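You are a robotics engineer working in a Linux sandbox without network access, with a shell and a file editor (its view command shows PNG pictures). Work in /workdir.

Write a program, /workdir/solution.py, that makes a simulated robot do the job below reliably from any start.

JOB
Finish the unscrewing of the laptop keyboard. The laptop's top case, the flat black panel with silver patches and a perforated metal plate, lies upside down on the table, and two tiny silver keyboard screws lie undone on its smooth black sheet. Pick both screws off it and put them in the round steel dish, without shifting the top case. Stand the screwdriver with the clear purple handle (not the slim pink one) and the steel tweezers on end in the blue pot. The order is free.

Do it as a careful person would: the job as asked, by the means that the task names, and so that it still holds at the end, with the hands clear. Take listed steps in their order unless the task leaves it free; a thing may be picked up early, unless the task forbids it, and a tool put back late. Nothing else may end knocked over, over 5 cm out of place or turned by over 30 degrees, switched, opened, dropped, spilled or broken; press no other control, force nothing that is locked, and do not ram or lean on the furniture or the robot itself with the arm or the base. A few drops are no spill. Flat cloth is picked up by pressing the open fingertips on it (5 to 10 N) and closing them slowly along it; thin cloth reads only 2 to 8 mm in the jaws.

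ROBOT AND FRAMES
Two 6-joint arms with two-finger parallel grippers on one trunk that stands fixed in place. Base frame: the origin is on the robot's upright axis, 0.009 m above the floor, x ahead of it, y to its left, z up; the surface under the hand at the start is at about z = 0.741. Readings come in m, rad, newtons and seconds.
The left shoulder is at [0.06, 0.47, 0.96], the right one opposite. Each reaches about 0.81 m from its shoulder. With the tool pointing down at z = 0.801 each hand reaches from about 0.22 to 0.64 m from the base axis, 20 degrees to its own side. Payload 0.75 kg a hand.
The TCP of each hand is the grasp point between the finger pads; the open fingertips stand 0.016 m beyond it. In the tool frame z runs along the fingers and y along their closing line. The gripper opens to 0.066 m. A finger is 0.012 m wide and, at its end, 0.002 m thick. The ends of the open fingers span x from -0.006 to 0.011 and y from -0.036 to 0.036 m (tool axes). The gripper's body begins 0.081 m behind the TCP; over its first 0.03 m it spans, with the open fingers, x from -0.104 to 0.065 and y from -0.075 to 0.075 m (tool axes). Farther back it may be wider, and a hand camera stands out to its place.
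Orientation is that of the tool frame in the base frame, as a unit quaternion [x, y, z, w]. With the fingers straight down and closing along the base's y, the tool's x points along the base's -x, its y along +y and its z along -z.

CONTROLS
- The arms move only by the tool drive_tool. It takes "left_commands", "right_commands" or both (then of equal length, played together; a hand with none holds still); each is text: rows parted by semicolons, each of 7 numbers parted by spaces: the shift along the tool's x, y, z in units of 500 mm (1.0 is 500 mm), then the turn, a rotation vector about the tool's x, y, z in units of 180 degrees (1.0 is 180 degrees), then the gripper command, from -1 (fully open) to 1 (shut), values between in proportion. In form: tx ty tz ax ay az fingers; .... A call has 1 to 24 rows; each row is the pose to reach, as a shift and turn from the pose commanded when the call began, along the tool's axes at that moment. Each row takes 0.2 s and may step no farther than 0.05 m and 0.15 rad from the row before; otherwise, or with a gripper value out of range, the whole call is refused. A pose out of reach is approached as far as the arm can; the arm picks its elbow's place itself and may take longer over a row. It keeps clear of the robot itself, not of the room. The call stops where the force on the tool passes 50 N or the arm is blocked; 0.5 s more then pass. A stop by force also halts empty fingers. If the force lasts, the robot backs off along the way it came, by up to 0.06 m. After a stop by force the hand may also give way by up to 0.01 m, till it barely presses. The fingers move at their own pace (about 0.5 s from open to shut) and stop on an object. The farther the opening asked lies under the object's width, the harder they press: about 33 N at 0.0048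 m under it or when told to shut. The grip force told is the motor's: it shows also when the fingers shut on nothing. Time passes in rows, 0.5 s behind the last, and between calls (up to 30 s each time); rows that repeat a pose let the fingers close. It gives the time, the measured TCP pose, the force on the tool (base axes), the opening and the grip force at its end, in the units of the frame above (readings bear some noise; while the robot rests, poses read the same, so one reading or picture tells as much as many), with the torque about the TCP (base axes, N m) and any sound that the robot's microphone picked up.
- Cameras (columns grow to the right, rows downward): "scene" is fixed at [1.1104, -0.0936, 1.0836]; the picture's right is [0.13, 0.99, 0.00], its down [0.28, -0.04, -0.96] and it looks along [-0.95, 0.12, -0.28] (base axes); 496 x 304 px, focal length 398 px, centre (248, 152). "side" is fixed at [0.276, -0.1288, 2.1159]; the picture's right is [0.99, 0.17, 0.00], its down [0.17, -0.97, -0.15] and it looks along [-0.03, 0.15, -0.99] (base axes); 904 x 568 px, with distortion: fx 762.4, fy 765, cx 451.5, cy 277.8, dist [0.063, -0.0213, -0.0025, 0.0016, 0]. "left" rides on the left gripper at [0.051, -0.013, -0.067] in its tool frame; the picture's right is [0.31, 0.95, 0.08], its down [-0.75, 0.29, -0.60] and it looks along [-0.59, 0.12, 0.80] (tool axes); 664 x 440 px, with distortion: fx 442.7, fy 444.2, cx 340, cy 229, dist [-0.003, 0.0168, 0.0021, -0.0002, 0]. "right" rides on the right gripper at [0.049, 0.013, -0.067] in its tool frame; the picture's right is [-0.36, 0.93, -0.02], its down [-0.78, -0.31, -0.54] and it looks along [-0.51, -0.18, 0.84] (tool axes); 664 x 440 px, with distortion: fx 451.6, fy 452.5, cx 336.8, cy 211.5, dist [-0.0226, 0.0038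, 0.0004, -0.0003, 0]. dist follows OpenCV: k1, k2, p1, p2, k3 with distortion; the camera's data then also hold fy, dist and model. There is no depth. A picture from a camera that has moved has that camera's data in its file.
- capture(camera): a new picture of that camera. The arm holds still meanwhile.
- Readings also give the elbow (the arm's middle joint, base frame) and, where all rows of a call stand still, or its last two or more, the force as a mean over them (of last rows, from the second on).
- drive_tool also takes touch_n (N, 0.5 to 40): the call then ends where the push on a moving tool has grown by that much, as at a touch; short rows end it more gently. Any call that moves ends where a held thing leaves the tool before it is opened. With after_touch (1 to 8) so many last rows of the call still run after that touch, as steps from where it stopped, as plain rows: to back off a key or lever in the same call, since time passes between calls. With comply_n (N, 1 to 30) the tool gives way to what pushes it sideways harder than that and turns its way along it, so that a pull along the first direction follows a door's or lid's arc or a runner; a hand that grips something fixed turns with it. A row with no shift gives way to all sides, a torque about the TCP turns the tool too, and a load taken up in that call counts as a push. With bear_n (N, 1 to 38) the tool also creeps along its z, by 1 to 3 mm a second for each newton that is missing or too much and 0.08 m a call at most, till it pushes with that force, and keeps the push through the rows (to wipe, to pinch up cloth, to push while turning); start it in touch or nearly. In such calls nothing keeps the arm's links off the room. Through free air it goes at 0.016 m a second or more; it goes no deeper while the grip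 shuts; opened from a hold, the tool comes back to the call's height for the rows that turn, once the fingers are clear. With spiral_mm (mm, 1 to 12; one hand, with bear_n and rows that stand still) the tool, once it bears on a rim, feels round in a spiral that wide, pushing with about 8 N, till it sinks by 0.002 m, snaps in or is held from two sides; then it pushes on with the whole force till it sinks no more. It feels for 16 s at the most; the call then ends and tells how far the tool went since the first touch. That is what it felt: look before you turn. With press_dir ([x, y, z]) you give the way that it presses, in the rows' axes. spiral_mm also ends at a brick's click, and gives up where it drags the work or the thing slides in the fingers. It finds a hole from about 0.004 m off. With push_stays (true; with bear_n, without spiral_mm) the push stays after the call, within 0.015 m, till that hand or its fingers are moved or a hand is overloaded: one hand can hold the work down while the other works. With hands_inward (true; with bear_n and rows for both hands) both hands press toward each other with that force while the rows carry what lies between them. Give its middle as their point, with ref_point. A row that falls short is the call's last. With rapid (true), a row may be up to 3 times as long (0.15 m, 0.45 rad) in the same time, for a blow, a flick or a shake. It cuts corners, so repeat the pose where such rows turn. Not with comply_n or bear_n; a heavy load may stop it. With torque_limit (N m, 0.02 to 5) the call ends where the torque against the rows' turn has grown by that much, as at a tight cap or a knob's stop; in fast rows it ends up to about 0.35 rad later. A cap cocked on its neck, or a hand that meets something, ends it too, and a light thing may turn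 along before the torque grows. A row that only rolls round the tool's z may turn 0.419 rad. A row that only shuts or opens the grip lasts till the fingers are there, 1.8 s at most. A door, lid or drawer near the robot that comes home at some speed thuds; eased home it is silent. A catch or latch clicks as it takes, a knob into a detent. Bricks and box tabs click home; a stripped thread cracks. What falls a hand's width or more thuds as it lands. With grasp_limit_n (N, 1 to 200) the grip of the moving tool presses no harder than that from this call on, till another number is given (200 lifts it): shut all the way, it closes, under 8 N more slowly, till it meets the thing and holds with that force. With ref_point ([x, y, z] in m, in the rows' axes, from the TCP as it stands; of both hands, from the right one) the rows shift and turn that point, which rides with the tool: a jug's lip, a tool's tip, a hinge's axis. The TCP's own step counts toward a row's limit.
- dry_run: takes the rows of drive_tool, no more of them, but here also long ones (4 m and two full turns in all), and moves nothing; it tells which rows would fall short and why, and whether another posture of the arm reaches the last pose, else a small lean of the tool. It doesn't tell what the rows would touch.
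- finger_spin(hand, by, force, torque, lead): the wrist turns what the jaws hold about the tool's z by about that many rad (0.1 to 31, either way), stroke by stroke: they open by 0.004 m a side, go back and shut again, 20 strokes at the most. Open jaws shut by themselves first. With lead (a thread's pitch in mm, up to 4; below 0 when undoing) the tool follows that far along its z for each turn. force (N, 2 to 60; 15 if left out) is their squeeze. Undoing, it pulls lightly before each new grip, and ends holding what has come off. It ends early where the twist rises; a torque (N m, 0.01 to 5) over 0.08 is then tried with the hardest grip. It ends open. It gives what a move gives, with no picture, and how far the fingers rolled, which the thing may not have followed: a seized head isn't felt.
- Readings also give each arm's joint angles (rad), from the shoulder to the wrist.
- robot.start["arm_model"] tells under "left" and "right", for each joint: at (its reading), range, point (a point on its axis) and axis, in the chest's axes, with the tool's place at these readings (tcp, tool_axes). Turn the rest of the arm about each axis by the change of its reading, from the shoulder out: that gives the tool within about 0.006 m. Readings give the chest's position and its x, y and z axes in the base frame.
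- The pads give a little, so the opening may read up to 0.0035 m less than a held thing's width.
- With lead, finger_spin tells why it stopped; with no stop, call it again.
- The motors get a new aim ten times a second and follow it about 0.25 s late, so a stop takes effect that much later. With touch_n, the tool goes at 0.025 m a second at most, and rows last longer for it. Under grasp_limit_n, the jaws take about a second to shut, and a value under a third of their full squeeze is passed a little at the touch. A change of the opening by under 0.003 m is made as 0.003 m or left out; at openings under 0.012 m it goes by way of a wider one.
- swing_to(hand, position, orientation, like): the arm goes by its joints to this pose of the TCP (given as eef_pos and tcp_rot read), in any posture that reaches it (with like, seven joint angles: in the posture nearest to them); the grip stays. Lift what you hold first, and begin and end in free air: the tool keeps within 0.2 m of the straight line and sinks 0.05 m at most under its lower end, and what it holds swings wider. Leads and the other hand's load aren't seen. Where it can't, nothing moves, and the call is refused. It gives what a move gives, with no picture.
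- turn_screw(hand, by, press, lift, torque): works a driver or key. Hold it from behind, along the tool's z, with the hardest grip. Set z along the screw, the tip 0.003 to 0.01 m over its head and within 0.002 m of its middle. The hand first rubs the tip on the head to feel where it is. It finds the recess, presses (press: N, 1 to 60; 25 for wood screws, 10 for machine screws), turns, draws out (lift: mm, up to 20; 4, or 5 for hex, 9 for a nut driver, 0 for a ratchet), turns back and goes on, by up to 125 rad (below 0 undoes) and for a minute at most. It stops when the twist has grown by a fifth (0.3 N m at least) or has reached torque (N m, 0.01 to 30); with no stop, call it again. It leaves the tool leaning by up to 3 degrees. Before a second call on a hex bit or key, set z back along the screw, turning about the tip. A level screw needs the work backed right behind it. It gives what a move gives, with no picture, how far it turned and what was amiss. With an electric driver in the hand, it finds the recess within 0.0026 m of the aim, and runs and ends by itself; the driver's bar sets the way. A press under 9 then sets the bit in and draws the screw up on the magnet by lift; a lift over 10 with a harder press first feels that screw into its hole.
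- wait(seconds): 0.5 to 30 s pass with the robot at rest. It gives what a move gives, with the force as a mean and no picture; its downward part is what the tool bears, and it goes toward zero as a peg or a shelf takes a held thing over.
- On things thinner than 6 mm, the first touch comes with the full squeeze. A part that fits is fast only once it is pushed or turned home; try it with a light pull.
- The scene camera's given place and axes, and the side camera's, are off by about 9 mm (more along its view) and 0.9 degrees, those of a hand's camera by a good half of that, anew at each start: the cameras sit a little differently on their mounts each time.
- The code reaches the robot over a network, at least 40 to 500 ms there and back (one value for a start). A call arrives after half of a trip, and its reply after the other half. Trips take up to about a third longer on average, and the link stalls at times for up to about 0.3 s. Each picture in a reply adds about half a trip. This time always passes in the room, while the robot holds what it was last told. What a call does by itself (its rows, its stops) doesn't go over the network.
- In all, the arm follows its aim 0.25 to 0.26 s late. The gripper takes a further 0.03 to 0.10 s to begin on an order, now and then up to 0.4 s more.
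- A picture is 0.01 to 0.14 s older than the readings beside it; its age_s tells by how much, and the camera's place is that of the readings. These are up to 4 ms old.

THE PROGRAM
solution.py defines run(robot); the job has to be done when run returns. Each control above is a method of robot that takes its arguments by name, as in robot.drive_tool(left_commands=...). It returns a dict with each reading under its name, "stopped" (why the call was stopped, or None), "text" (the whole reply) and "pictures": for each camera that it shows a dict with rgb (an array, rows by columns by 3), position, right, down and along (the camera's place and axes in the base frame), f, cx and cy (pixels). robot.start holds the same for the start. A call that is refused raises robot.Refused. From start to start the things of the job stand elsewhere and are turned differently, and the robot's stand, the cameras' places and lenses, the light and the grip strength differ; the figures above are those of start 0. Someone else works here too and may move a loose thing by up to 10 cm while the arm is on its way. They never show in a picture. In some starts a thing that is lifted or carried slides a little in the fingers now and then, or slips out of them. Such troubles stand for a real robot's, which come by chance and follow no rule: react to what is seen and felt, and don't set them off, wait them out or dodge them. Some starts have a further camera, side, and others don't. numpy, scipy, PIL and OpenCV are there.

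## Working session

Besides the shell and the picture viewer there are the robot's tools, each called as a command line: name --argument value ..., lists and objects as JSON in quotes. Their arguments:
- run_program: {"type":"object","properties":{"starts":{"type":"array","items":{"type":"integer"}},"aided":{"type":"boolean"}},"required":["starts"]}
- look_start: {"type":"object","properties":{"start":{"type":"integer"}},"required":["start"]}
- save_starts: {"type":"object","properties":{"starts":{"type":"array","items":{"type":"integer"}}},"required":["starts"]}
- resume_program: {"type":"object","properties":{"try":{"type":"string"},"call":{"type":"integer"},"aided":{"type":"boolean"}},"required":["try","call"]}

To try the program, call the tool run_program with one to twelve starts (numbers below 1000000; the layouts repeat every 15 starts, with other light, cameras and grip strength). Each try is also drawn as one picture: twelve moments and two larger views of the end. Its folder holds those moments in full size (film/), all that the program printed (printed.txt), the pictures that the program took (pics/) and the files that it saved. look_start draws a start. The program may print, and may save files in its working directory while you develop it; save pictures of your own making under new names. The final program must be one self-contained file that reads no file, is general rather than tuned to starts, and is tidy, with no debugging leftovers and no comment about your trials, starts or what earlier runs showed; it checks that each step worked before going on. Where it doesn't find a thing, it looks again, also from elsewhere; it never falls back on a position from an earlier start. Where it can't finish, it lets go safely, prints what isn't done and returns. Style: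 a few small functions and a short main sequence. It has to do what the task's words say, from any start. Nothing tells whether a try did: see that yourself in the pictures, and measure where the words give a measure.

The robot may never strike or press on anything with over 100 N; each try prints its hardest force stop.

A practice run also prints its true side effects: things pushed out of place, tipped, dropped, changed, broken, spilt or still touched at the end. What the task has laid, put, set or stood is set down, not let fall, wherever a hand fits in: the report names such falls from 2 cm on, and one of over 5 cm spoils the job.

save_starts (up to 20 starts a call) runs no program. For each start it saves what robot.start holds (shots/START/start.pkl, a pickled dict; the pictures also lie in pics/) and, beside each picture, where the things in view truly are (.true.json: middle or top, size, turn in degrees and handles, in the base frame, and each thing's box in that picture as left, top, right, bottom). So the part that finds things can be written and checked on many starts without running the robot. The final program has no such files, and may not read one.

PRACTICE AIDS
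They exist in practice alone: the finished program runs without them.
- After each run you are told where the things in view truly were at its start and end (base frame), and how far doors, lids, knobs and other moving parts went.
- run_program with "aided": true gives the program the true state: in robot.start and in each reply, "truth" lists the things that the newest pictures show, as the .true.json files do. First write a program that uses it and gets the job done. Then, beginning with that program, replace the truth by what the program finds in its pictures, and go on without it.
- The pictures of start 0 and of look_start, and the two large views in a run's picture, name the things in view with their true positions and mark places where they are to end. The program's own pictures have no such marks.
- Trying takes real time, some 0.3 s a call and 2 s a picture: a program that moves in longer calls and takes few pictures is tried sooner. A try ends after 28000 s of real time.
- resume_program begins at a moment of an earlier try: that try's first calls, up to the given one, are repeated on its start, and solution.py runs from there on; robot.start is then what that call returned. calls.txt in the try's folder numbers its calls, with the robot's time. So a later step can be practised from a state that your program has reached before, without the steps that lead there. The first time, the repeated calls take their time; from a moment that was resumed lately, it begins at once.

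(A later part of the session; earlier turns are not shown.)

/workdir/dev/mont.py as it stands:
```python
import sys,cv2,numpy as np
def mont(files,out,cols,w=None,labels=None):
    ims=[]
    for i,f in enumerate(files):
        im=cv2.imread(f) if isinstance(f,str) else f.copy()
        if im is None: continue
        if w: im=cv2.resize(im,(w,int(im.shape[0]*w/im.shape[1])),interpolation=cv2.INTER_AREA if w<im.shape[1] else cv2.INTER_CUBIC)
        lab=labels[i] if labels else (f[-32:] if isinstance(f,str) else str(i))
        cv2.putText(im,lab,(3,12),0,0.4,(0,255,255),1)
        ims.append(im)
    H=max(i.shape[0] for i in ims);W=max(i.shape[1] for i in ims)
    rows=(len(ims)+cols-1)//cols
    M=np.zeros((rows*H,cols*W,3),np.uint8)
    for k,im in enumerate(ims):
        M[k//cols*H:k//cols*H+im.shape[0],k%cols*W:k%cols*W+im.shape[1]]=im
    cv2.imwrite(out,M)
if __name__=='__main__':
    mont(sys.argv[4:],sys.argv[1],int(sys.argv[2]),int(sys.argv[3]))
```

View /workdir/v/side.png

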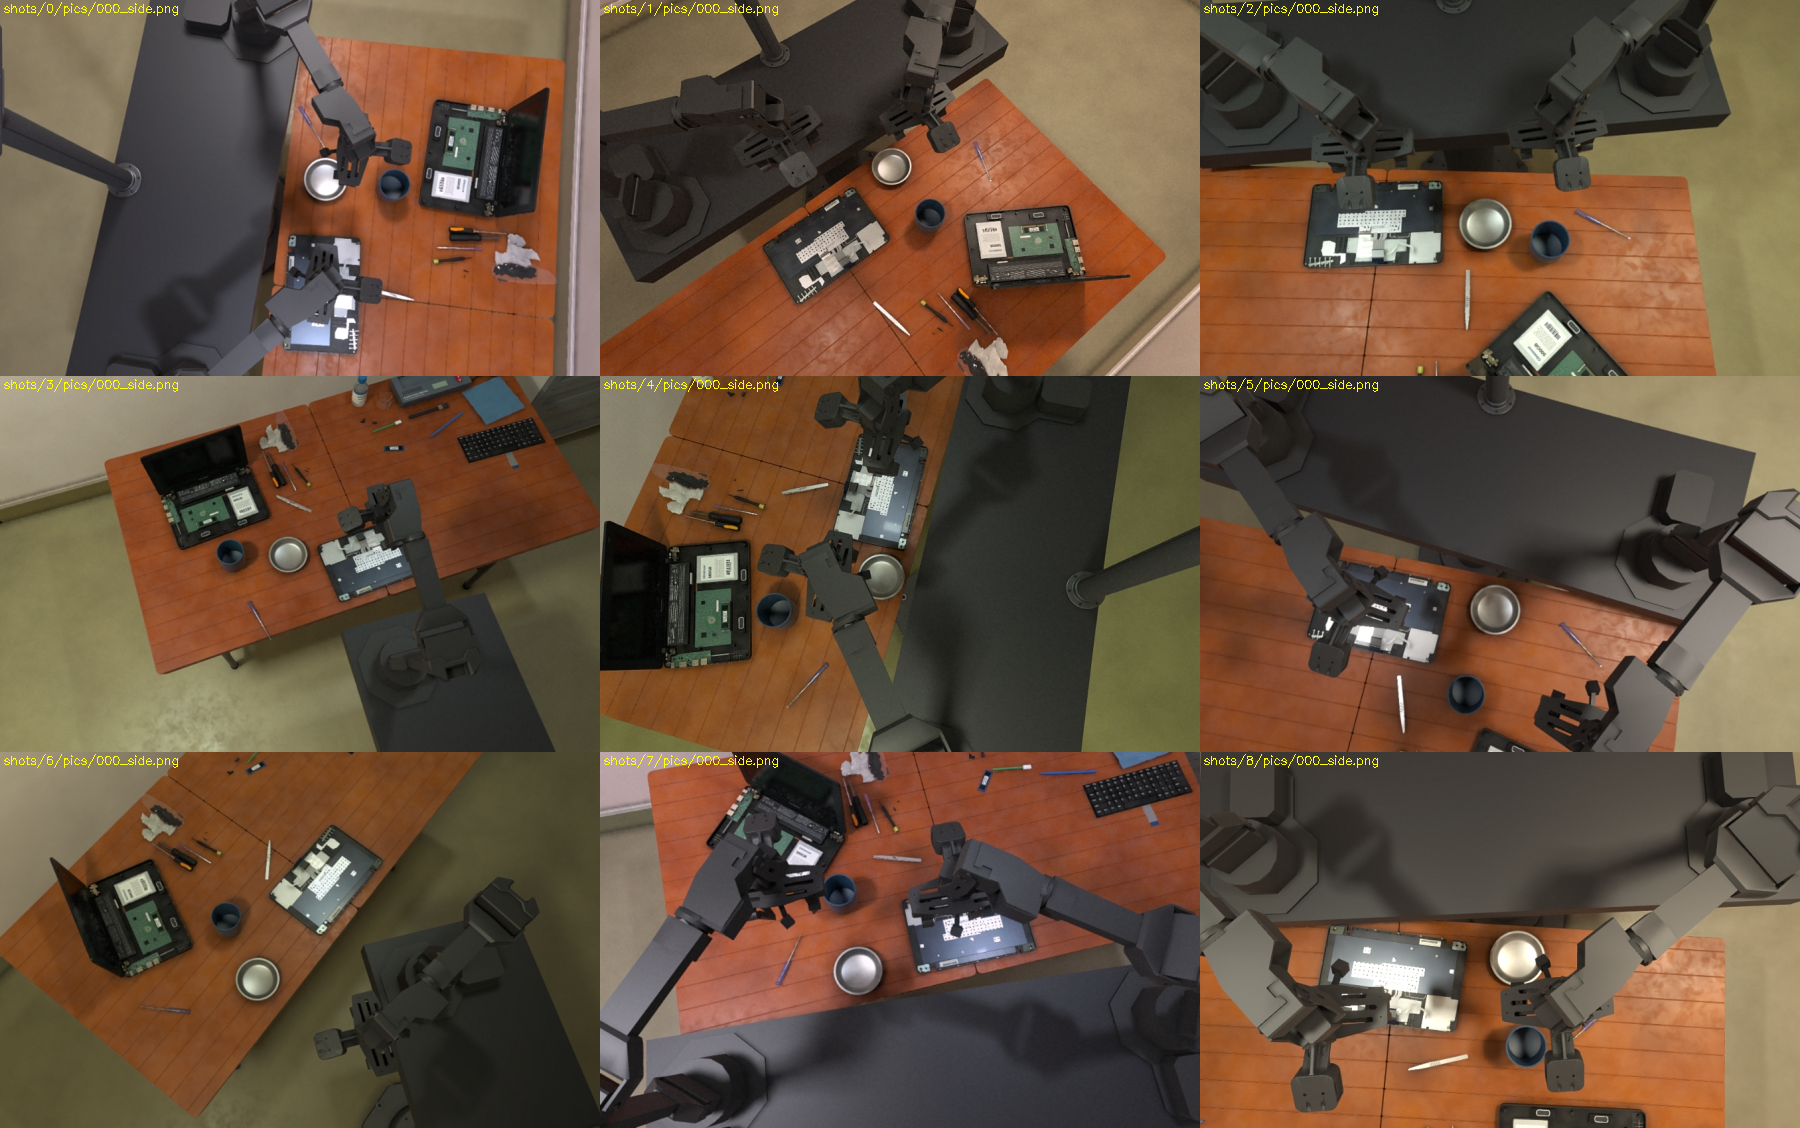

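View /workdir/v/side2.png

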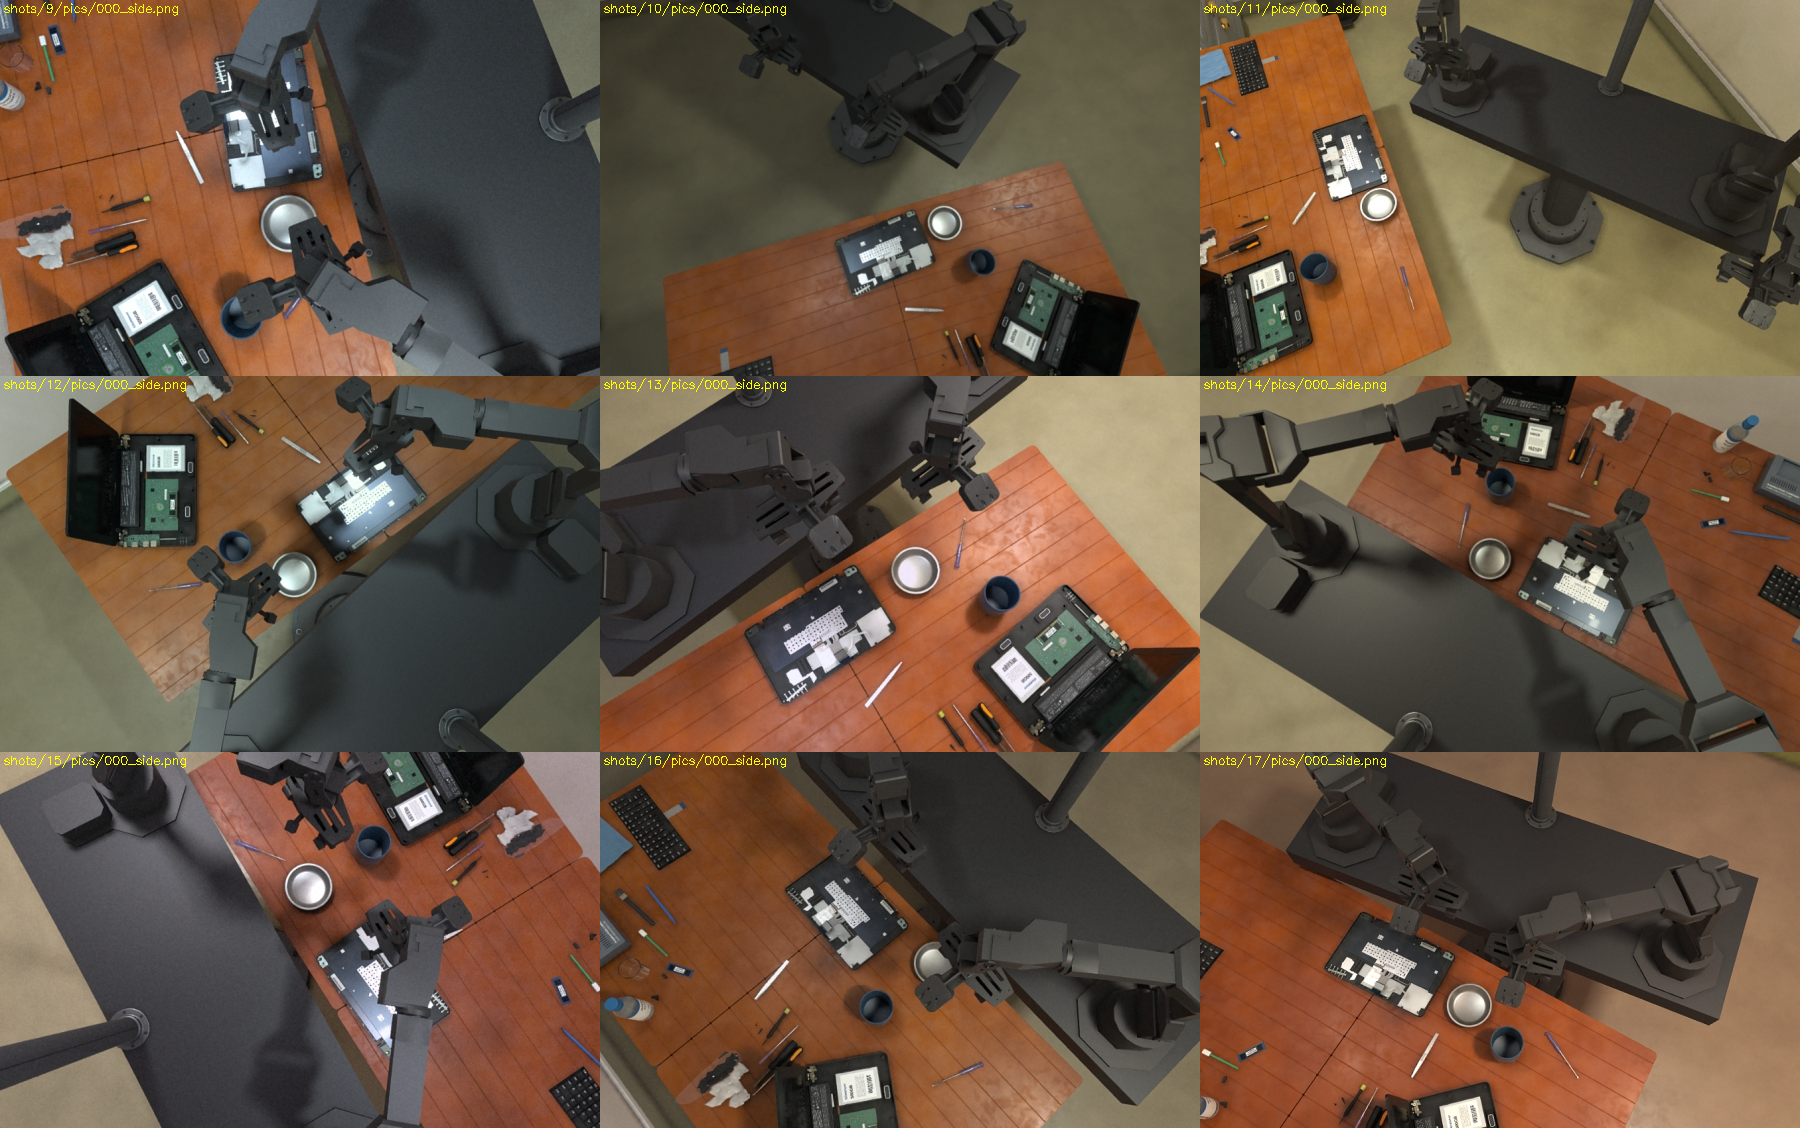

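View /workdir/v/scene.png

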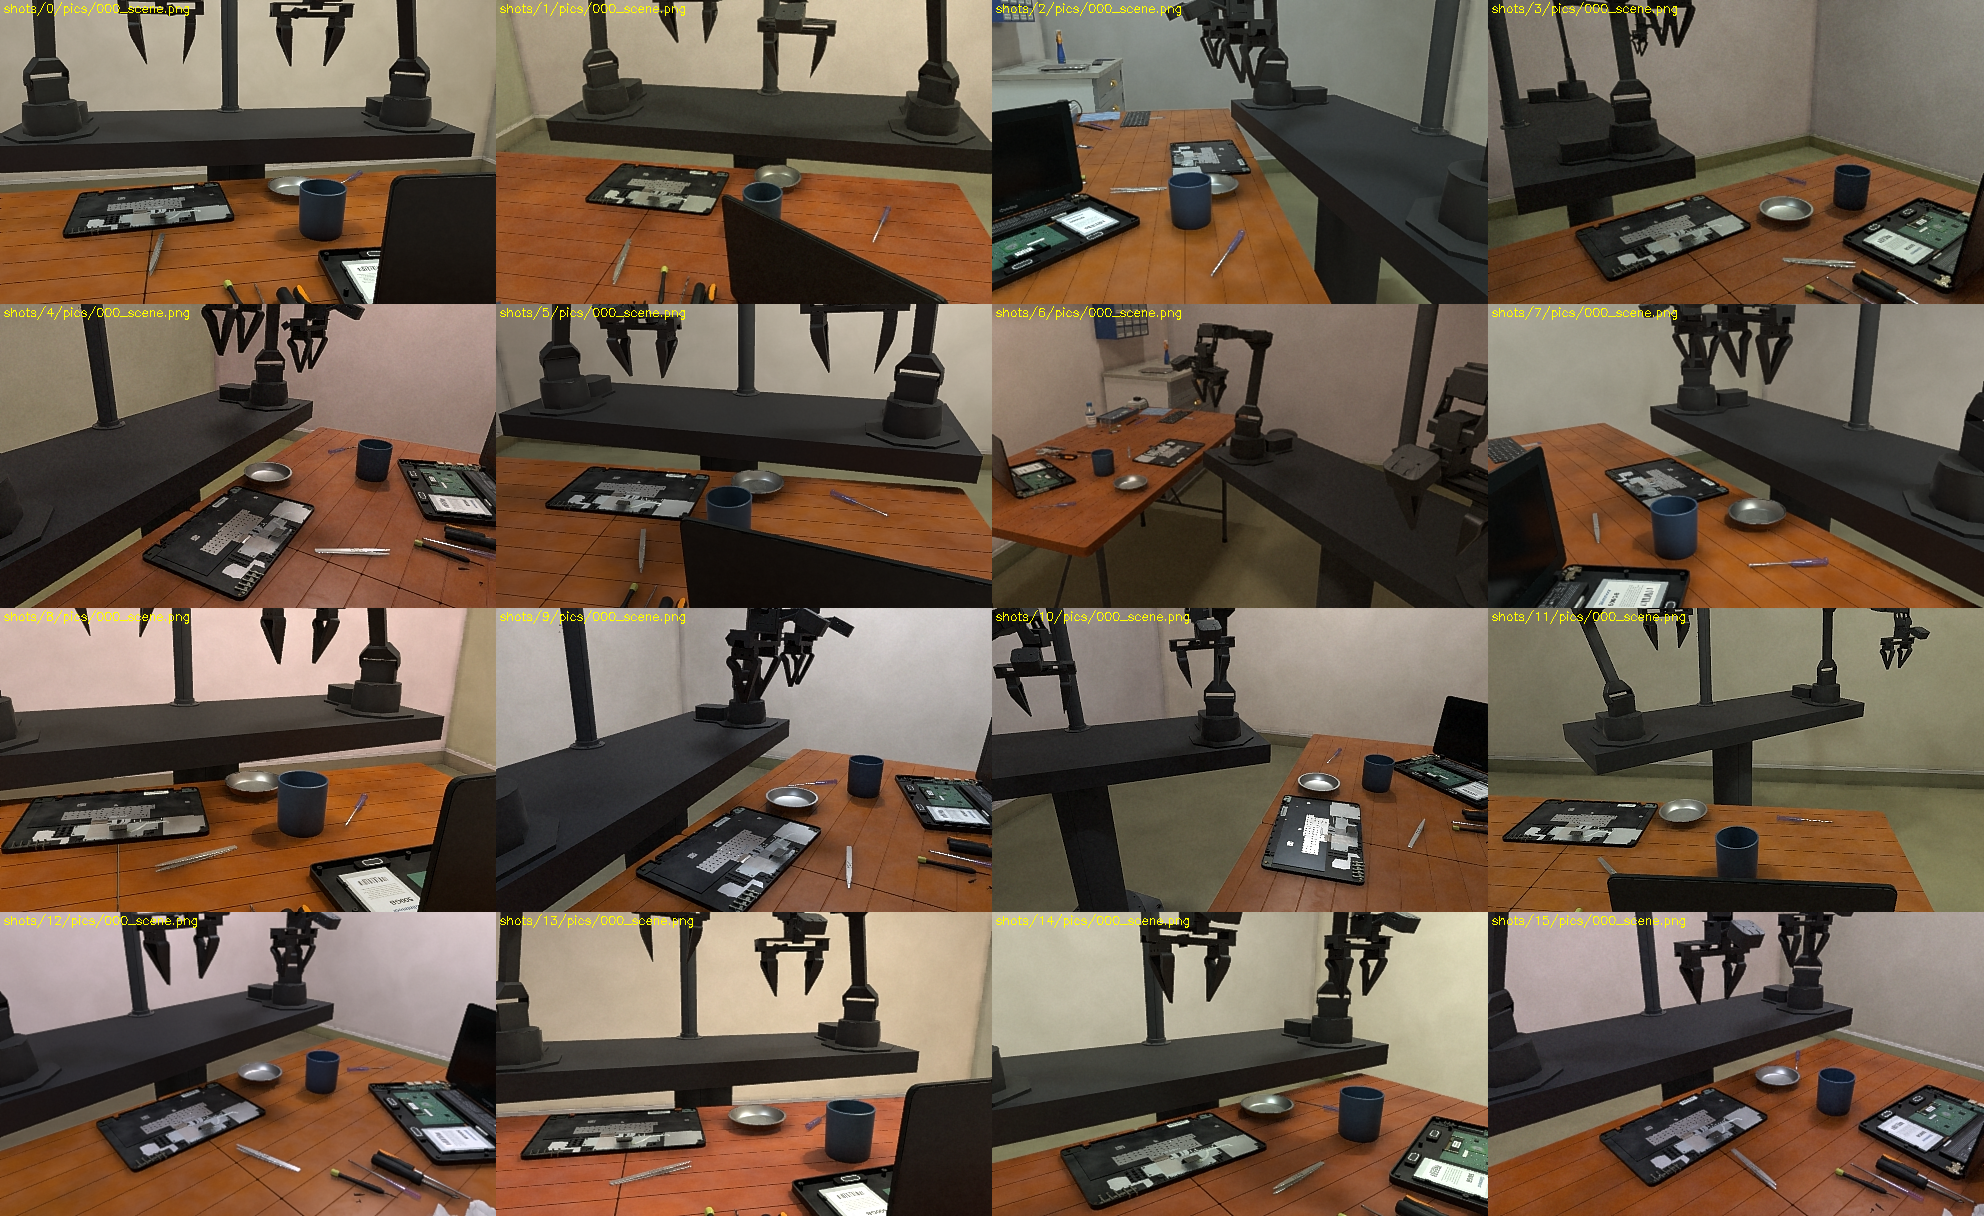

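save_starts --starts '[20,21,22,23,24,25,26,27,28,29,30,31,32,33,34,35,36,37,38,39]'

```text
shots/20: start.pkl, pics/000_scene.true.json, pics/000_right.true.json, pics/000_left.true.json, pics/000_side.true.json
shots/21: start.pkl, pics/000_scene.true.json, pics/000_right.true.json, pics/000_left.true.json, pics/000_side.true.json
shots/22: start.pkl, pics/000_scene.true.json, pics/000_right.true.json, pics/000_left.true.json, pics/000_side.true.json
shots/23: start.pkl, pics/000_scene.true.json, pics/000_right.true.json, pics/000_left.true.json, pics/000_side.true.json
shots/24: start.pkl, pics/000_scene.true.json, pics/000_right.true.json, pics/000_left.true.json, pics/000_side.true.json
shots/25: start.pkl, pics/000_scene.true.json, pics/000_right.true.json, pics/000_left.true.json, pics/000_side.true.json
shots/26: start.pkl, pics/000_scene.true.json, pics/000_right.true.json, pics/000_left.true.json, pics/000_side.true.json
shots/27: start.pkl, pics/000_scene.true.json, pics/000_right.true.json, pics/000_left.true.json, pics/000_side.true.json
shots/28: start.pkl, pics/000_scene.true.json, pics/000_right.true.json, pics/000_left.true.json, pics/000_side.true.json
shots/29: start.pkl, pics/000_scene.true.json, pics/000_right.true.json, pics/000_left.true.json, pics/000_side.true.json
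shots/30: start.pkl, pics/000_scene.true.json, pics/000_right.true.json, pics/000_left.true.json, pics/000_side.true.json
shots/31: start.pkl, pics/000_scene.true.json, pics/000_right.true.json, pics/000_left.true.json, pics/000_side.true.json
shots/32: start.pkl, pics/000_scene.true.json, pics/000_right.true.json, pics/000_left.true.json, pics/000_side.true.json
shots/33: start.pkl, pics/000_scene.true.json, pics/000_right.true.json, pics/000_left.true.json, pics/000_side.true.json
shots/34: start.pkl, pics/000_scene.true.json, pics/000_right.true.json, pics/000_left.true.json, pics/000_side.true.json
shots/35: start.pkl, pics/000_scene.true.json, pics/000_right.true.json, pics/000_left.true.json, pics/000_side.true.json
shots/36: start.pkl, pics/000_scene.true.json, pics/000_right.true.json, pics/000_left.true.json, pics/000_side.true.json
shots/37: start.pkl, pics/000_scene.true.json, pics/000_right.true.json, pics/000_left.true.json, pics/000_side.true.json
shots/38: start.pkl, pics/000_scene.true.json, pics/000_right.true.json, pics/000_left.true.json, pics/000_side.true.json
shots/39: start.pkl, pics/000_scene.true.json, pics/000_right.true.json, pics/000_left.true.json, pics/000_side.true.json
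```

```bash
cd /workdir; python3 - <<'E'
import pickle,numpy as np
np.set_printoptions(precision=3,suppress=True)
from scipy.spatial.transform import Rotation as R
for s in range(40):
    d=pickle.load(open(f'shots/{s}/start.pkl','rb'))
    P=d['pictures']
    o=f"{s} "+" ".join(f"{c}:{p['rgb'].shape[1]}x{p['rgb'].shape[0]} f{p['f']:.0f}" for c,p in P.items())
    for h in ('left','right'):
        Rm=R.from_quat(d[h+'_tcp_rot']).as_matrix(); p=P[h]
        o+=f" | {Rm.T@(p['position']-d[h+'_eef_pos'])} {np.round(Rm.T@p['along'],2)}"
    print(o, d['left_width'])
E
python3 dev/mont.py v/hand.png 4 480 shots/{1..8}/pics/000_{left,right}.png
```

```text
0 scene:496x304 f398 right:664x440 f452 left:664x440 f443 side:904x568 f762 | [ 0.05  -0.012 -0.068] [-0.59  0.12  0.8 ] | [ 0.048  0.013 -0.067] [-0.51 -0.18  0.84] 0.0659
1 scene:496x304 f415 right:664x440 f391 left:664x440 f394 side:904x568 f540 | [ 0.048 -0.017 -0.066] [-0.53  0.12  0.84] | [ 0.056  0.01  -0.066] [-0.63 -0.19  0.75] 0.0659
2 scene:496x304 f418 right:664x440 f402 left:664x440 f440 side:904x568 f659 | [ 0.045 -0.015 -0.065] [-0.6   0.15  0.78] | [ 0.052  0.012 -0.065] [-0.65 -0.13  0.75] 0.066
3 scene:496x304 f388 right:664x440 f386 left:664x440 f355 side:904x568 f747 | [ 0.046 -0.015 -0.069] [-0.6   0.12  0.79] | [ 0.054  0.014 -0.068] [-0.61 -0.18  0.77] 0.066
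4 scene:496x304 f360 right:664x440 f377 left:664x440 f390 side:904x568 f615 | [ 0.053 -0.018 -0.067] [-0.57  0.22  0.79] | [ 0.052  0.014 -0.066] [-0.62 -0.2   0.76] 0.066
5 scene:496x304 f418 right:664x440 f446 left:664x440 f413 side:904x568 f633 | [ 0.052 -0.007 -0.068] [-0.6   0.18  0.78] | [ 0.048  0.018 -0.066] [-0.57 -0.22  0.79] 0.0661
6 scene:496x304 f418 right:664x440 f459 left:664x440 f362 side:904x568 f770 | [ 0.05  -0.006 -0.067] [-0.64  0.17  0.75] | [ 0.053  0.016 -0.065] [-0.52 -0.13  0.84] 0.0661
7 scene:496x304 f418 right:664x440 f421 left:664x440 f440 side:904x568 f601 | [ 0.055 -0.007 -0.066] [-0.59  0.16  0.79] | [ 0.049  0.007 -0.063] [-0.58 -0.19  0.79] 0.066
8 scene:496x304 f418 right:664x440 f384 left:664x440 f447 side:904x568 f674 | [ 0.045 -0.015 -0.068] [-0.64  0.14  0.76] | [ 0.049  0.011 -0.065] [-0.63 -0.19  0.76] 0.0661
9 scene:496x304 f382 right:664x440 f370 left:664x440 f371 side:904x568 f713 | [ 0.045 -0.014 -0.068] [-0.56  0.21  0.8 ] | [ 0.052  0.012 -0.068] [-0.6  -0.22  0.77] 0.066
10 scene:496x304 f355 right:664x440 f388 left:664x440 f414 side:904x568 f470 | [ 0.054 -0.012 -0.069] [-0.56  0.08  0.83] | [ 0.048  0.007 -0.066] [-0.62 -0.19  0.76] 0.0659
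11 scene:496x304 f401 right:664x440 f375 left:664x440 f411 side:904x568 f604 | [ 0.048 -0.008 -0.066] [-0.6   0.23  0.76] | [ 0.055  0.013 -0.068] [-0.61 -0.09  0.79] 0.0659
12 scene:496x304 f352 right:664x440 f399 left:664x440 f402 side:904x568 f602 | [ 0.053 -0.013 -0.065] [-0.63  0.1   0.77] | [ 0.051  0.018 -0.064] [-0.62 -0.19  0.76] 0.066
13 scene:496x304 f405 right:664x440 f400 left:664x440 f359 side:904x568 f606 | [ 0.051 -0.013 -0.067] [-0.58  0.18  0.8 ] | [ 0.052  0.015 -0.065] [-0.61 -0.22  0.76] 0.0659
14 scene:496x304 f380 right:664x440 f428 left:664x440 f437 side:904x568 f517 | [ 0.049 -0.015 -0.066] [-0.64  0.13  0.76] | [ 0.044  0.018 -0.064] [-0.62 -0.1   0.77] 0.066
15 scene:496x304 f350 right:664x440 f369 left:664x440 f448 side:904x568 f618 | [ 0.051 -0.008 -0.066] [-0.59  0.11  0.8 ] | [ 0.051  0.008 -0.066] [-0.53 -0.19  0.83] 0.0659
16 scene:496x304 f347 right:664x440 f400 left:664x440 f410 side:904x568 f617 | [ 0.051 -0.018 -0.068] [-0.61  0.18  0.77] | [ 0.055  0.009 -0.065] [-0.55 -0.17  0.82] 0.0661
17 scene:496x304 f418 right:664x440 f401 left:664x440 f381 side:904x568 f770 | [ 0.051 -0.015 -0.066] [-0.63  0.16  0.75] | [ 0.049  0.009 -0.066] [-0.5  -0.16  0.85] 0.0659
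18 scene:496x304 f302 right:664x440 f429 left:664x440 f447 side:904x568 f793 | [ 0.056 -0.008 -0.07 ] [-0.63  0.1   0.77] | [ 0.05   0.017 -0.065] [-0.65 -0.11  0.76] 0.0659
19 scene:496x304 f418 right:664x440 f454 left:664x440 f380 side:904x568 f546 | [ 0.05  -0.008 -0.067] [-0.56  0.16  0.81] | [ 0.053  0.017 -0.063] [-0.53 -0.11  0.84] 0.066
20 scene:496x304 f360 right:664x440 f420 left:664x440 f405 side:904x568 f538 | [ 0.05  -0.015 -0.07 ] [-0.61  0.19  0.77] | [ 0.049  0.01  -0.067] [-0.53 -0.11  0.84] 0.066
21 scene:496x304 f356 right:664x440 f430 left:664x440 f426 side:904x568 f770 | [ 0.051 -0.006 -0.068] [-0.55  0.11  0.83] | [ 0.054  0.018 -0.066] [-0.54 -0.12  0.83] 0.066
22 scene:496x304 f381 right:664x440 f373 left:664x440 f388 side:904x568 f457 | [ 0.046 -0.015 -0.067] [-0.63  0.12  0.77] | [ 0.052  0.021 -0.068] [-0.6  -0.14  0.79] 0.0659
23 scene:496x304 f376 right:664x440 f358 left:664x440 f381 side:904x568 f778 | [ 0.053 -0.012 -0.069] [-0.54  0.2   0.82] | [ 0.056  0.013 -0.067] [-0.57 -0.08  0.82] 0.066
24 scene:496x304 f381 right:664x440 f417 left:664x440 f411 side:904x568 f652 | [ 0.048 -0.009 -0.07 ] [-0.56  0.11  0.82] | [ 0.05   0.019 -0.063] [-0.64 -0.12  0.76] 0.0661
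25 scene:496x304 f327 right:664x440 f398 left:664x440 f454 side:904x568 f770 | [ 0.051 -0.016 -0.067] [-0.6   0.09  0.8 ] | [ 0.05   0.013 -0.069] [-0.52 -0.2   0.83] 0.066
26 scene:496x304 f418 right:664x440 f363 left:664x440 f361 side:904x568 f665 | [ 0.054 -0.012 -0.069] [-0.61  0.19  0.77] | [ 0.05   0.012 -0.064] [-0.53 -0.09  0.84] 0.066
27 scene:496x304 f418 right:664x440 f434 left:664x440 f359 side:904x568 f762 | [ 0.049 -0.012 -0.07 ] [-0.52  0.15  0.84] | [ 0.048  0.014 -0.065] [-0.58 -0.08  0.81] 0.066
28 scene:496x304 f370 right:664x440 f386 left:664x440 f411 side:904x568 f649 | [ 0.05  -0.009 -0.065] [-0.59  0.18  0.78] | [ 0.044  0.012 -0.063] [-0.6  -0.1   0.79] 0.066
29 scene:496x304 f418 right:664x440 f429 left:664x440 f356 side:904x568 f762 | [ 0.045 -0.007 -0.066] [-0.54  0.08  0.84] | [ 0.045  0.019 -0.065] [-0.51 -0.2   0.84] 0.066
30 scene:496x304 f379 right:664x440 f448 left:664x440 f432 side:904x568 f693 | [ 0.048 -0.011 -0.07 ] [-0.64  0.13  0.75] | [ 0.052  0.012 -0.063] [-0.62 -0.15  0.77] 0.066
31 scene:496x304 f418 right:664x440 f415 left:664x440 f421 side:904x568 f524 | [ 0.048 -0.015 -0.07 ] [-0.58  0.12  0.81] | [ 0.045  0.018 -0.065] [-0.51 -0.17  0.85] 0.066
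32 scene:496x304 f418 right:664x440 f377 left:664x440 f435 side:904x568 f581 | [ 0.057 -0.012 -0.07 ] [-0.55  0.09  0.83] | [ 0.045  0.012 -0.064] [-0.57 -0.22  0.79] 0.066
33 scene:496x304 f308 right:664x440 f404 left:664x440 f396 side:904x568 f755 | [ 0.045 -0.012 -0.064] [-0.61  0.16  0.78] | [ 0.043  0.018 -0.065] [-0.52 -0.16  0.84] 0.066
34 scene:496x304 f410 right:664x440 f387 left:664x440 f442 side:904x568 f616 | [ 0.047 -0.014 -0.065] [-0.52  0.12  0.85] | [ 0.048  0.012 -0.065] [-0.55 -0.13  0.83] 0.066
35 scene:496x304 f418 right:664x440 f417 left:664x440 f417 side:904x568 f650 | [ 0.047 -0.007 -0.066] [-0.58  0.22  0.79] | [ 0.049  0.009 -0.066] [-0.51 -0.14  0.85] 0.0659
36 scene:496x304 f403 right:664x440 f452 left:664x440 f430 side:904x568 f629 | [ 0.052 -0.019 -0.07 ] [-0.53  0.13  0.84] | [ 0.049  0.008 -0.068] [-0.51 -0.15  0.85] 0.066
37 scene:496x304 f418 right:664x440 f354 left:664x440 f409 side:904x568 f527 | [ 0.047 -0.012 -0.067] [-0.61  0.1   0.79] | [ 0.051  0.009 -0.065] [-0.5  -0.19  0.84] 0.066
38 scene:496x304 f374 right:664x440 f438 left:664x440 f369 side:904x568 f683 | [ 0.048 -0.009 -0.068] [-0.63  0.13  0.77] | [ 0.045  0.012 -0.065] [-0.5  -0.16  0.85] 0.0659
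39 scene:496x304 f364 right:664x440 f430 left:664x440 f418 side:904x568 f786 | [ 0.047 -0.012 -0.064] [-0.65  0.11  0.75] | [ 0.049  0.017 -0.065] [-0.61 -0.13  0.78] 0.066
```

View /workdir/v/hand.png

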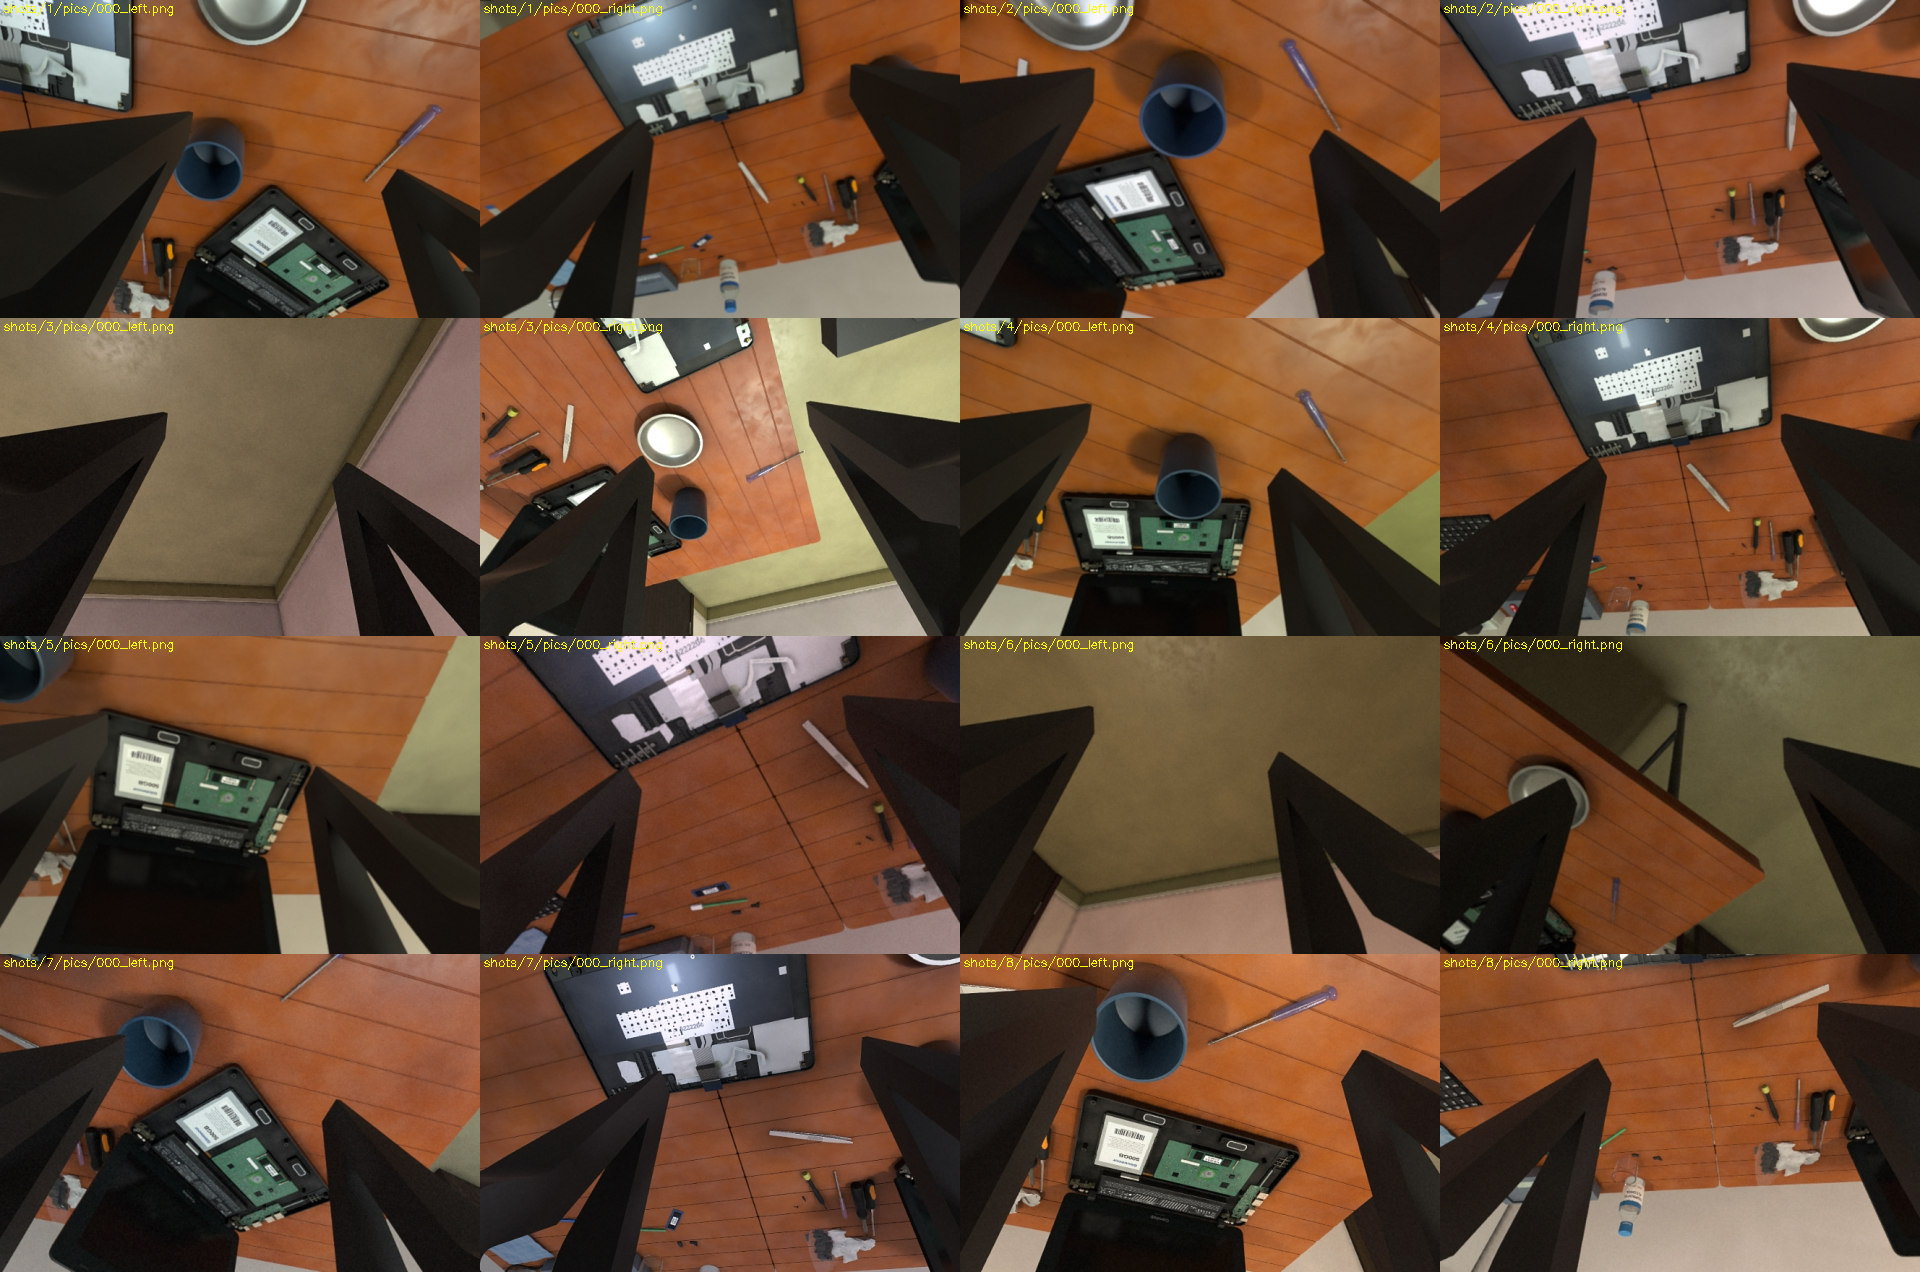

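```bash
cd /workdir; python3 - <<'E'
import pickle,numpy as np
np.set_printoptions(precision=4,suppress=True,linewidth=150)
from scipy.spatial.transform import Rotation as R
def fk(m,q):
    Rm=np.eye(3);t=np.zeros(3);pts=[];ax=[]
    for a,p,q0,qi in zip(m['axis'],m['point'],m['at'],q):
        a=np.array(a);p=np.array(p)
        pts.append(Rm@p+t);ax.append(Rm@a)
        r=R.from_rotvec(a*(qi-q0)).as_matrix()
        t=t+Rm@(p-r@p);Rm=Rm@r
    return Rm@np.array(m['tcp'])+t,Rm@np.array(m['tool_axes']).T,np.array(pts),np.array(ax)
for s in (0,3,10):
  d=pickle.load(open(f'shots/{s}/start.pkl','rb'))
  for h in ('left','right'):
    m=d['arm_model'][h]
    print(s,h,m['at'],d[h+'_tcp_rot'])
    print(R.from_quat(d[h+'_tcp_rot']).as_matrix().T.ravel(), np.array(m['tool_axes']).ravel())
    p,Rm,pts,ax=fk(m,np.zeros(7))
    print(p,Rm.T.ravel());
    if s==0: print(np.c_[pts,ax])
E
```

```text
0 left [0.91577, 0.34819, 0.0, 1.18403, 0.0007, 1.62298, 0.91473] [0.0, 1.0, 0.005, -0.004]
[-1.     -0.      0.008   0.      1.      0.01   -0.008   0.01   -0.9999] [-1.      0.0002  0.0081  0.0003  0.9999  0.0105 -0.0081  0.0105 -0.9999]
[0.1196 0.47   0.7997] [ 1.     -0.0007  0.0006  0.0007  1.     -0.0001 -0.0006  0.0001  1.    ]
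[[ 0.06    0.47   -0.048   0.      0.     -1.    ]
 [ 0.06    0.47    0.     -0.      1.      0.    ]
 [ 0.06    0.47    0.      0.      0.      0.    ]
 [ 0.1196  0.47    0.3    -0.      1.      0.    ]
 [ 0.1196  0.47    0.5    -0.0001  0.     -0.9999]
 [ 0.1197  0.47    0.6    -0.      1.     -0.    ]
 [ 0.1197  0.47    0.7047 -0.0002 -0.0001 -1.    ]]
0 right [0.88034, 0.15132, 0.0, 1.4563, -0.00035, 1.54776, 0.87877] [0.0, 1.0, -0.005, -0.003]
[-1.      0.      0.006  -0.      1.     -0.01   -0.006  -0.01   -0.9999] [-1.     -0.0009  0.0076 -0.0009  0.9999 -0.0107 -0.0076 -0.0107 -0.9999]
[ 0.1194 -0.47    0.7997] [ 1.      0.0009  0.0009 -0.001   1.      0.0001 -0.0009 -0.      1.    ]
[[ 0.06   -0.47   -0.0481  0.      0.      1.    ]
 [ 0.06   -0.47    0.     -0.0001  1.      0.    ]
 [ 0.06   -0.47    0.      0.      0.      0.    ]
 [ 0.1195 -0.47    0.3    -0.0001  1.      0.    ]
 [ 0.1195 -0.4701  0.5    -0.0001 -0.      1.    ]
 [ 0.1195 -0.47    0.6    -0.0001  1.      0.    ]
 [ 0.1195 -0.47    0.7047 -0.0001 -0.      1.    ]]
3 left [0.00157, -0.06912, 0.0, 1.73084, -0.00035, 1.48929, 0.00175] [0.0, 1.0, 0.0, -0.004]
[-1.     0.     0.008  0.     1.     0.    -0.008  0.    -1.   ] [-1.     -0.0008  0.0087 -0.0008  1.      0.0003 -0.0087  0.0003 -1.    ]
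[0.1195 0.47   0.7998] [ 1.     -0.0008  0.0007  0.0008  1.      0.0001 -0.0007 -0.0001  1.    ]
3 right [-1.54689, -0.25639, 0.0, 1.59488, -0.0014, 1.82806, -1.54636] [0.001, 1.0, 0.012, -0.001]
[-1.      0.002   0.002   0.002   0.9997  0.024  -0.002   0.024  -0.9997] [-1.      0.0016  0.0012  0.0016  0.9997  0.0248 -0.0011  0.0248 -0.9997]
[ 0.1194 -0.47    0.7998] [ 1.      0.0007  0.0008 -0.0007  1.     -0.0001 -0.0009  0.0001  1.    ]
10 left [0.3831, -0.30107, 0.0, 1.84673, -0.0007, 1.60553, 0.3817] [0.0, 1.0, 0.002, -0.004]
[-1.    -0.     0.008  0.     1.     0.004 -0.008  0.004 -1.   ] [-1.      0.0005  0.008   0.0005  1.      0.0044 -0.008   0.0044 -1.    ]
[0.1196 0.47   0.7999] [ 1.     -0.0006  0.0004  0.0006  1.      0.     -0.0004 -0.      1.    ]
10 right [1.12766, 0.79762, 0.0, 0.43214, 0.00017, 1.93051, 1.12556] [-0.001, 1.0, -0.009, -0.003]
[-1.     -0.0019  0.006  -0.0021  0.9998 -0.018  -0.006  -0.018  -0.9998] [-1.     -0.0013  0.0074 -0.0014  0.9999 -0.0168 -0.0074 -0.0168 -0.9998]
[ 0.1193 -0.47    0.7997] [ 1.      0.0009  0.0007 -0.0009  1.     -0.     -0.0007  0.      1.    ]
```

```bash
cd /workdir; cat > dev/lib0.py <<'E'
import numpy as np, cv2, pickle, time
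from scipy.spatial.transform import Rotation as Rot
np.set_printoptions(precision=4,suppress=True,linewidth=160)
def rv(v): return Rot.from_rotvec(v).as_matrix()
def Rz(a): return rv([0,0,a])
def Ry(a): return rv([0,a,0])
def Rx(a): return rv([a,0,0])
DOWN=np.diag([-1.,1,-1])
LOG=[]
class Arm:
    def __init__(s,robot,name):
        s.robot,s.name=robot,name
        s.sign=-1 if name=='left' else 1
        s.sh=np.array([0.06,-0.47*s.sign,0.96])
        s.take(robot.start,'start'); s.cp,s.cR=s.p.copy(),s.R.copy(); s.g=-1.
    def take(s,r,tag):
        s.r=r;n=s.name
        s.p=np.array(r[n+'_eef_pos']);s.R=Rot.from_quat(r[n+'_tcp_rot']).as_matrix()
        s.F=np.array(r[n+'_ft_force']);s.w=r[n+'_width'];s.q=np.array(r[n+'_joint angles'])
        LOG.append((tag,n,getattr(s,'cp',None),getattr(s,'cR',None),r))
    def show(s,tag=''):
        print(tag,'t',s.r['t'],'p',s.p,'err',(s.p-s.cp)*1000,'rot',np.degrees(Rot.from_matrix(s.R@s.cR.T).as_rotvec()).round(1),'F',s.F,'w',s.w,s.r[s.name+'_gripper_force'],s.r['stopped'],list(s.r.get('pictures',{})))
    def ik(s,p,R):
        w=np.asarray(p)-0.2*R[:,2]-s.sh
        q1=np.arctan2(w[1],w[0]);r=np.hypot(*w[:2]);d=np.hypot(r,w[2]);a=np.hypot(.0595,.3);b=.3;off=np.arctan2(.0595,.3)
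        c=(d*d-a*a-b*b)/(2*a*b)
        if abs(c)>1: return None
        e=np.arccos(c);q2=np.arctan2(r,w[2])-np.arctan2(b*np.sin(e),a+b*np.cos(e))-off;q4=e+off
        q5,q6,q7=Rot.from_matrix((Rz(q1)@Ry(q2+q4)).T@R).as_euler('ZYZ')
        return np.array([q1*s.sign,q2,0,q4,q5*s.sign,q6,q7*s.sign])
    def move(s,p=None,R=None,w=None,step=0.03,hold=0,**kw):
        p=s.cp if p is None else np.asarray(p,float);R=s.cR if R is None else R
        if w is not None: s.g=float(np.clip(1-2*w/0.066,-1,1))
        while True:
            d=s.cR.T@(p-s.cp);a=Rot.from_matrix(s.cR.T@R).as_rotvec()
            n=int(max(1,np.ceil(np.linalg.norm(d)/step),np.ceil(np.linalg.norm(a)/0.13)))
            m=min(n,24-hold)
            fr=[i/n for i in range(1,m+1)];fr+=[fr[-1]]*hold
            rows=';'.join(' '.join(f'{v:.6f}' for v in [*(d*f/0.5),*(a*f/np.pi),s.g]) for f in fr)
            r=s.robot.drive_tool(**{s.name+'_commands':rows},**kw)
            s.cp,s.cR=s.cp+s.cR@d*fr[-1],s.cR@rv(a*fr[-1])
            s.take(r,'move')
            if m==n or r['stopped']: return r
    def swing(s,p,R):
        q=s.ik(p,R)
        r=s.robot.swing_to(hand=s.name,position=[float(v) for v in p],orientation=[float(v) for v in Rot.from_matrix(R).as_quat()],like=[float(v) for v in q])
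        s.cp,s.cR=np.array(p,float),R.copy();s.take(r,'swing');return r
    def look(s,cam=None):
        r=s.robot.capture(camera=cam or s.name);LOG.append(('cap',cam or s.name,s.p,s.R,r));return r
def truth(r,name): return [t for t in r.get('truth',[]) if t['name']==name]
def run(robot):
    try: main(robot)
    finally: pickle.dump(LOG,open('log.pkl','wb'))
E
cat > dev/e1.py <<'E'
def main(robot):
    print([k for k in robot.start], [t['name'] for t in robot.start['truth']])
    A=Arm(robot,'right')
    R=DOWN@Ry(0.6)
    r=A.swing([0.33,-0.2,0.98],R);print(r['text']);A.show('swing')
    r=A.move(w=0);print(r['text']);A.show('close')
    r=A.look();print(r['text'],list(r));print(truth(r,'keyboard screw'))
    A.move([0.28,-0.2,0.88],DOWN@Ry(0.3));A.show();r=A.look();print(truth(r,'keyboard screw'))
    A.move([0.26,-0.2,0.83],DOWN,w=0.02);A.show();r=A.look();S=truth(r,'keyboard screw');print(S)
    c=np.array(S[0]['centre']) if S else np.array([0.28,-0.2,0.748])
    for z in (0.05,0.035):
        A.move(c+[0,0,z]);A.show();r=A.look();print(truth(r,'keyboard screw'))
    r=A.move(c+[0,0,0.0],step=0.002,touch_n=3);print(r['text']);A.show('touch');A.look()
    r=A.move();A.show('still')
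    r=A.move(A.cp+[0,0,0.03]);A.show('up')
    A.look('scene');A.look('side')
E
cat dev/lib0.py dev/e1.py > solution.py
```

```text
(no output)
```

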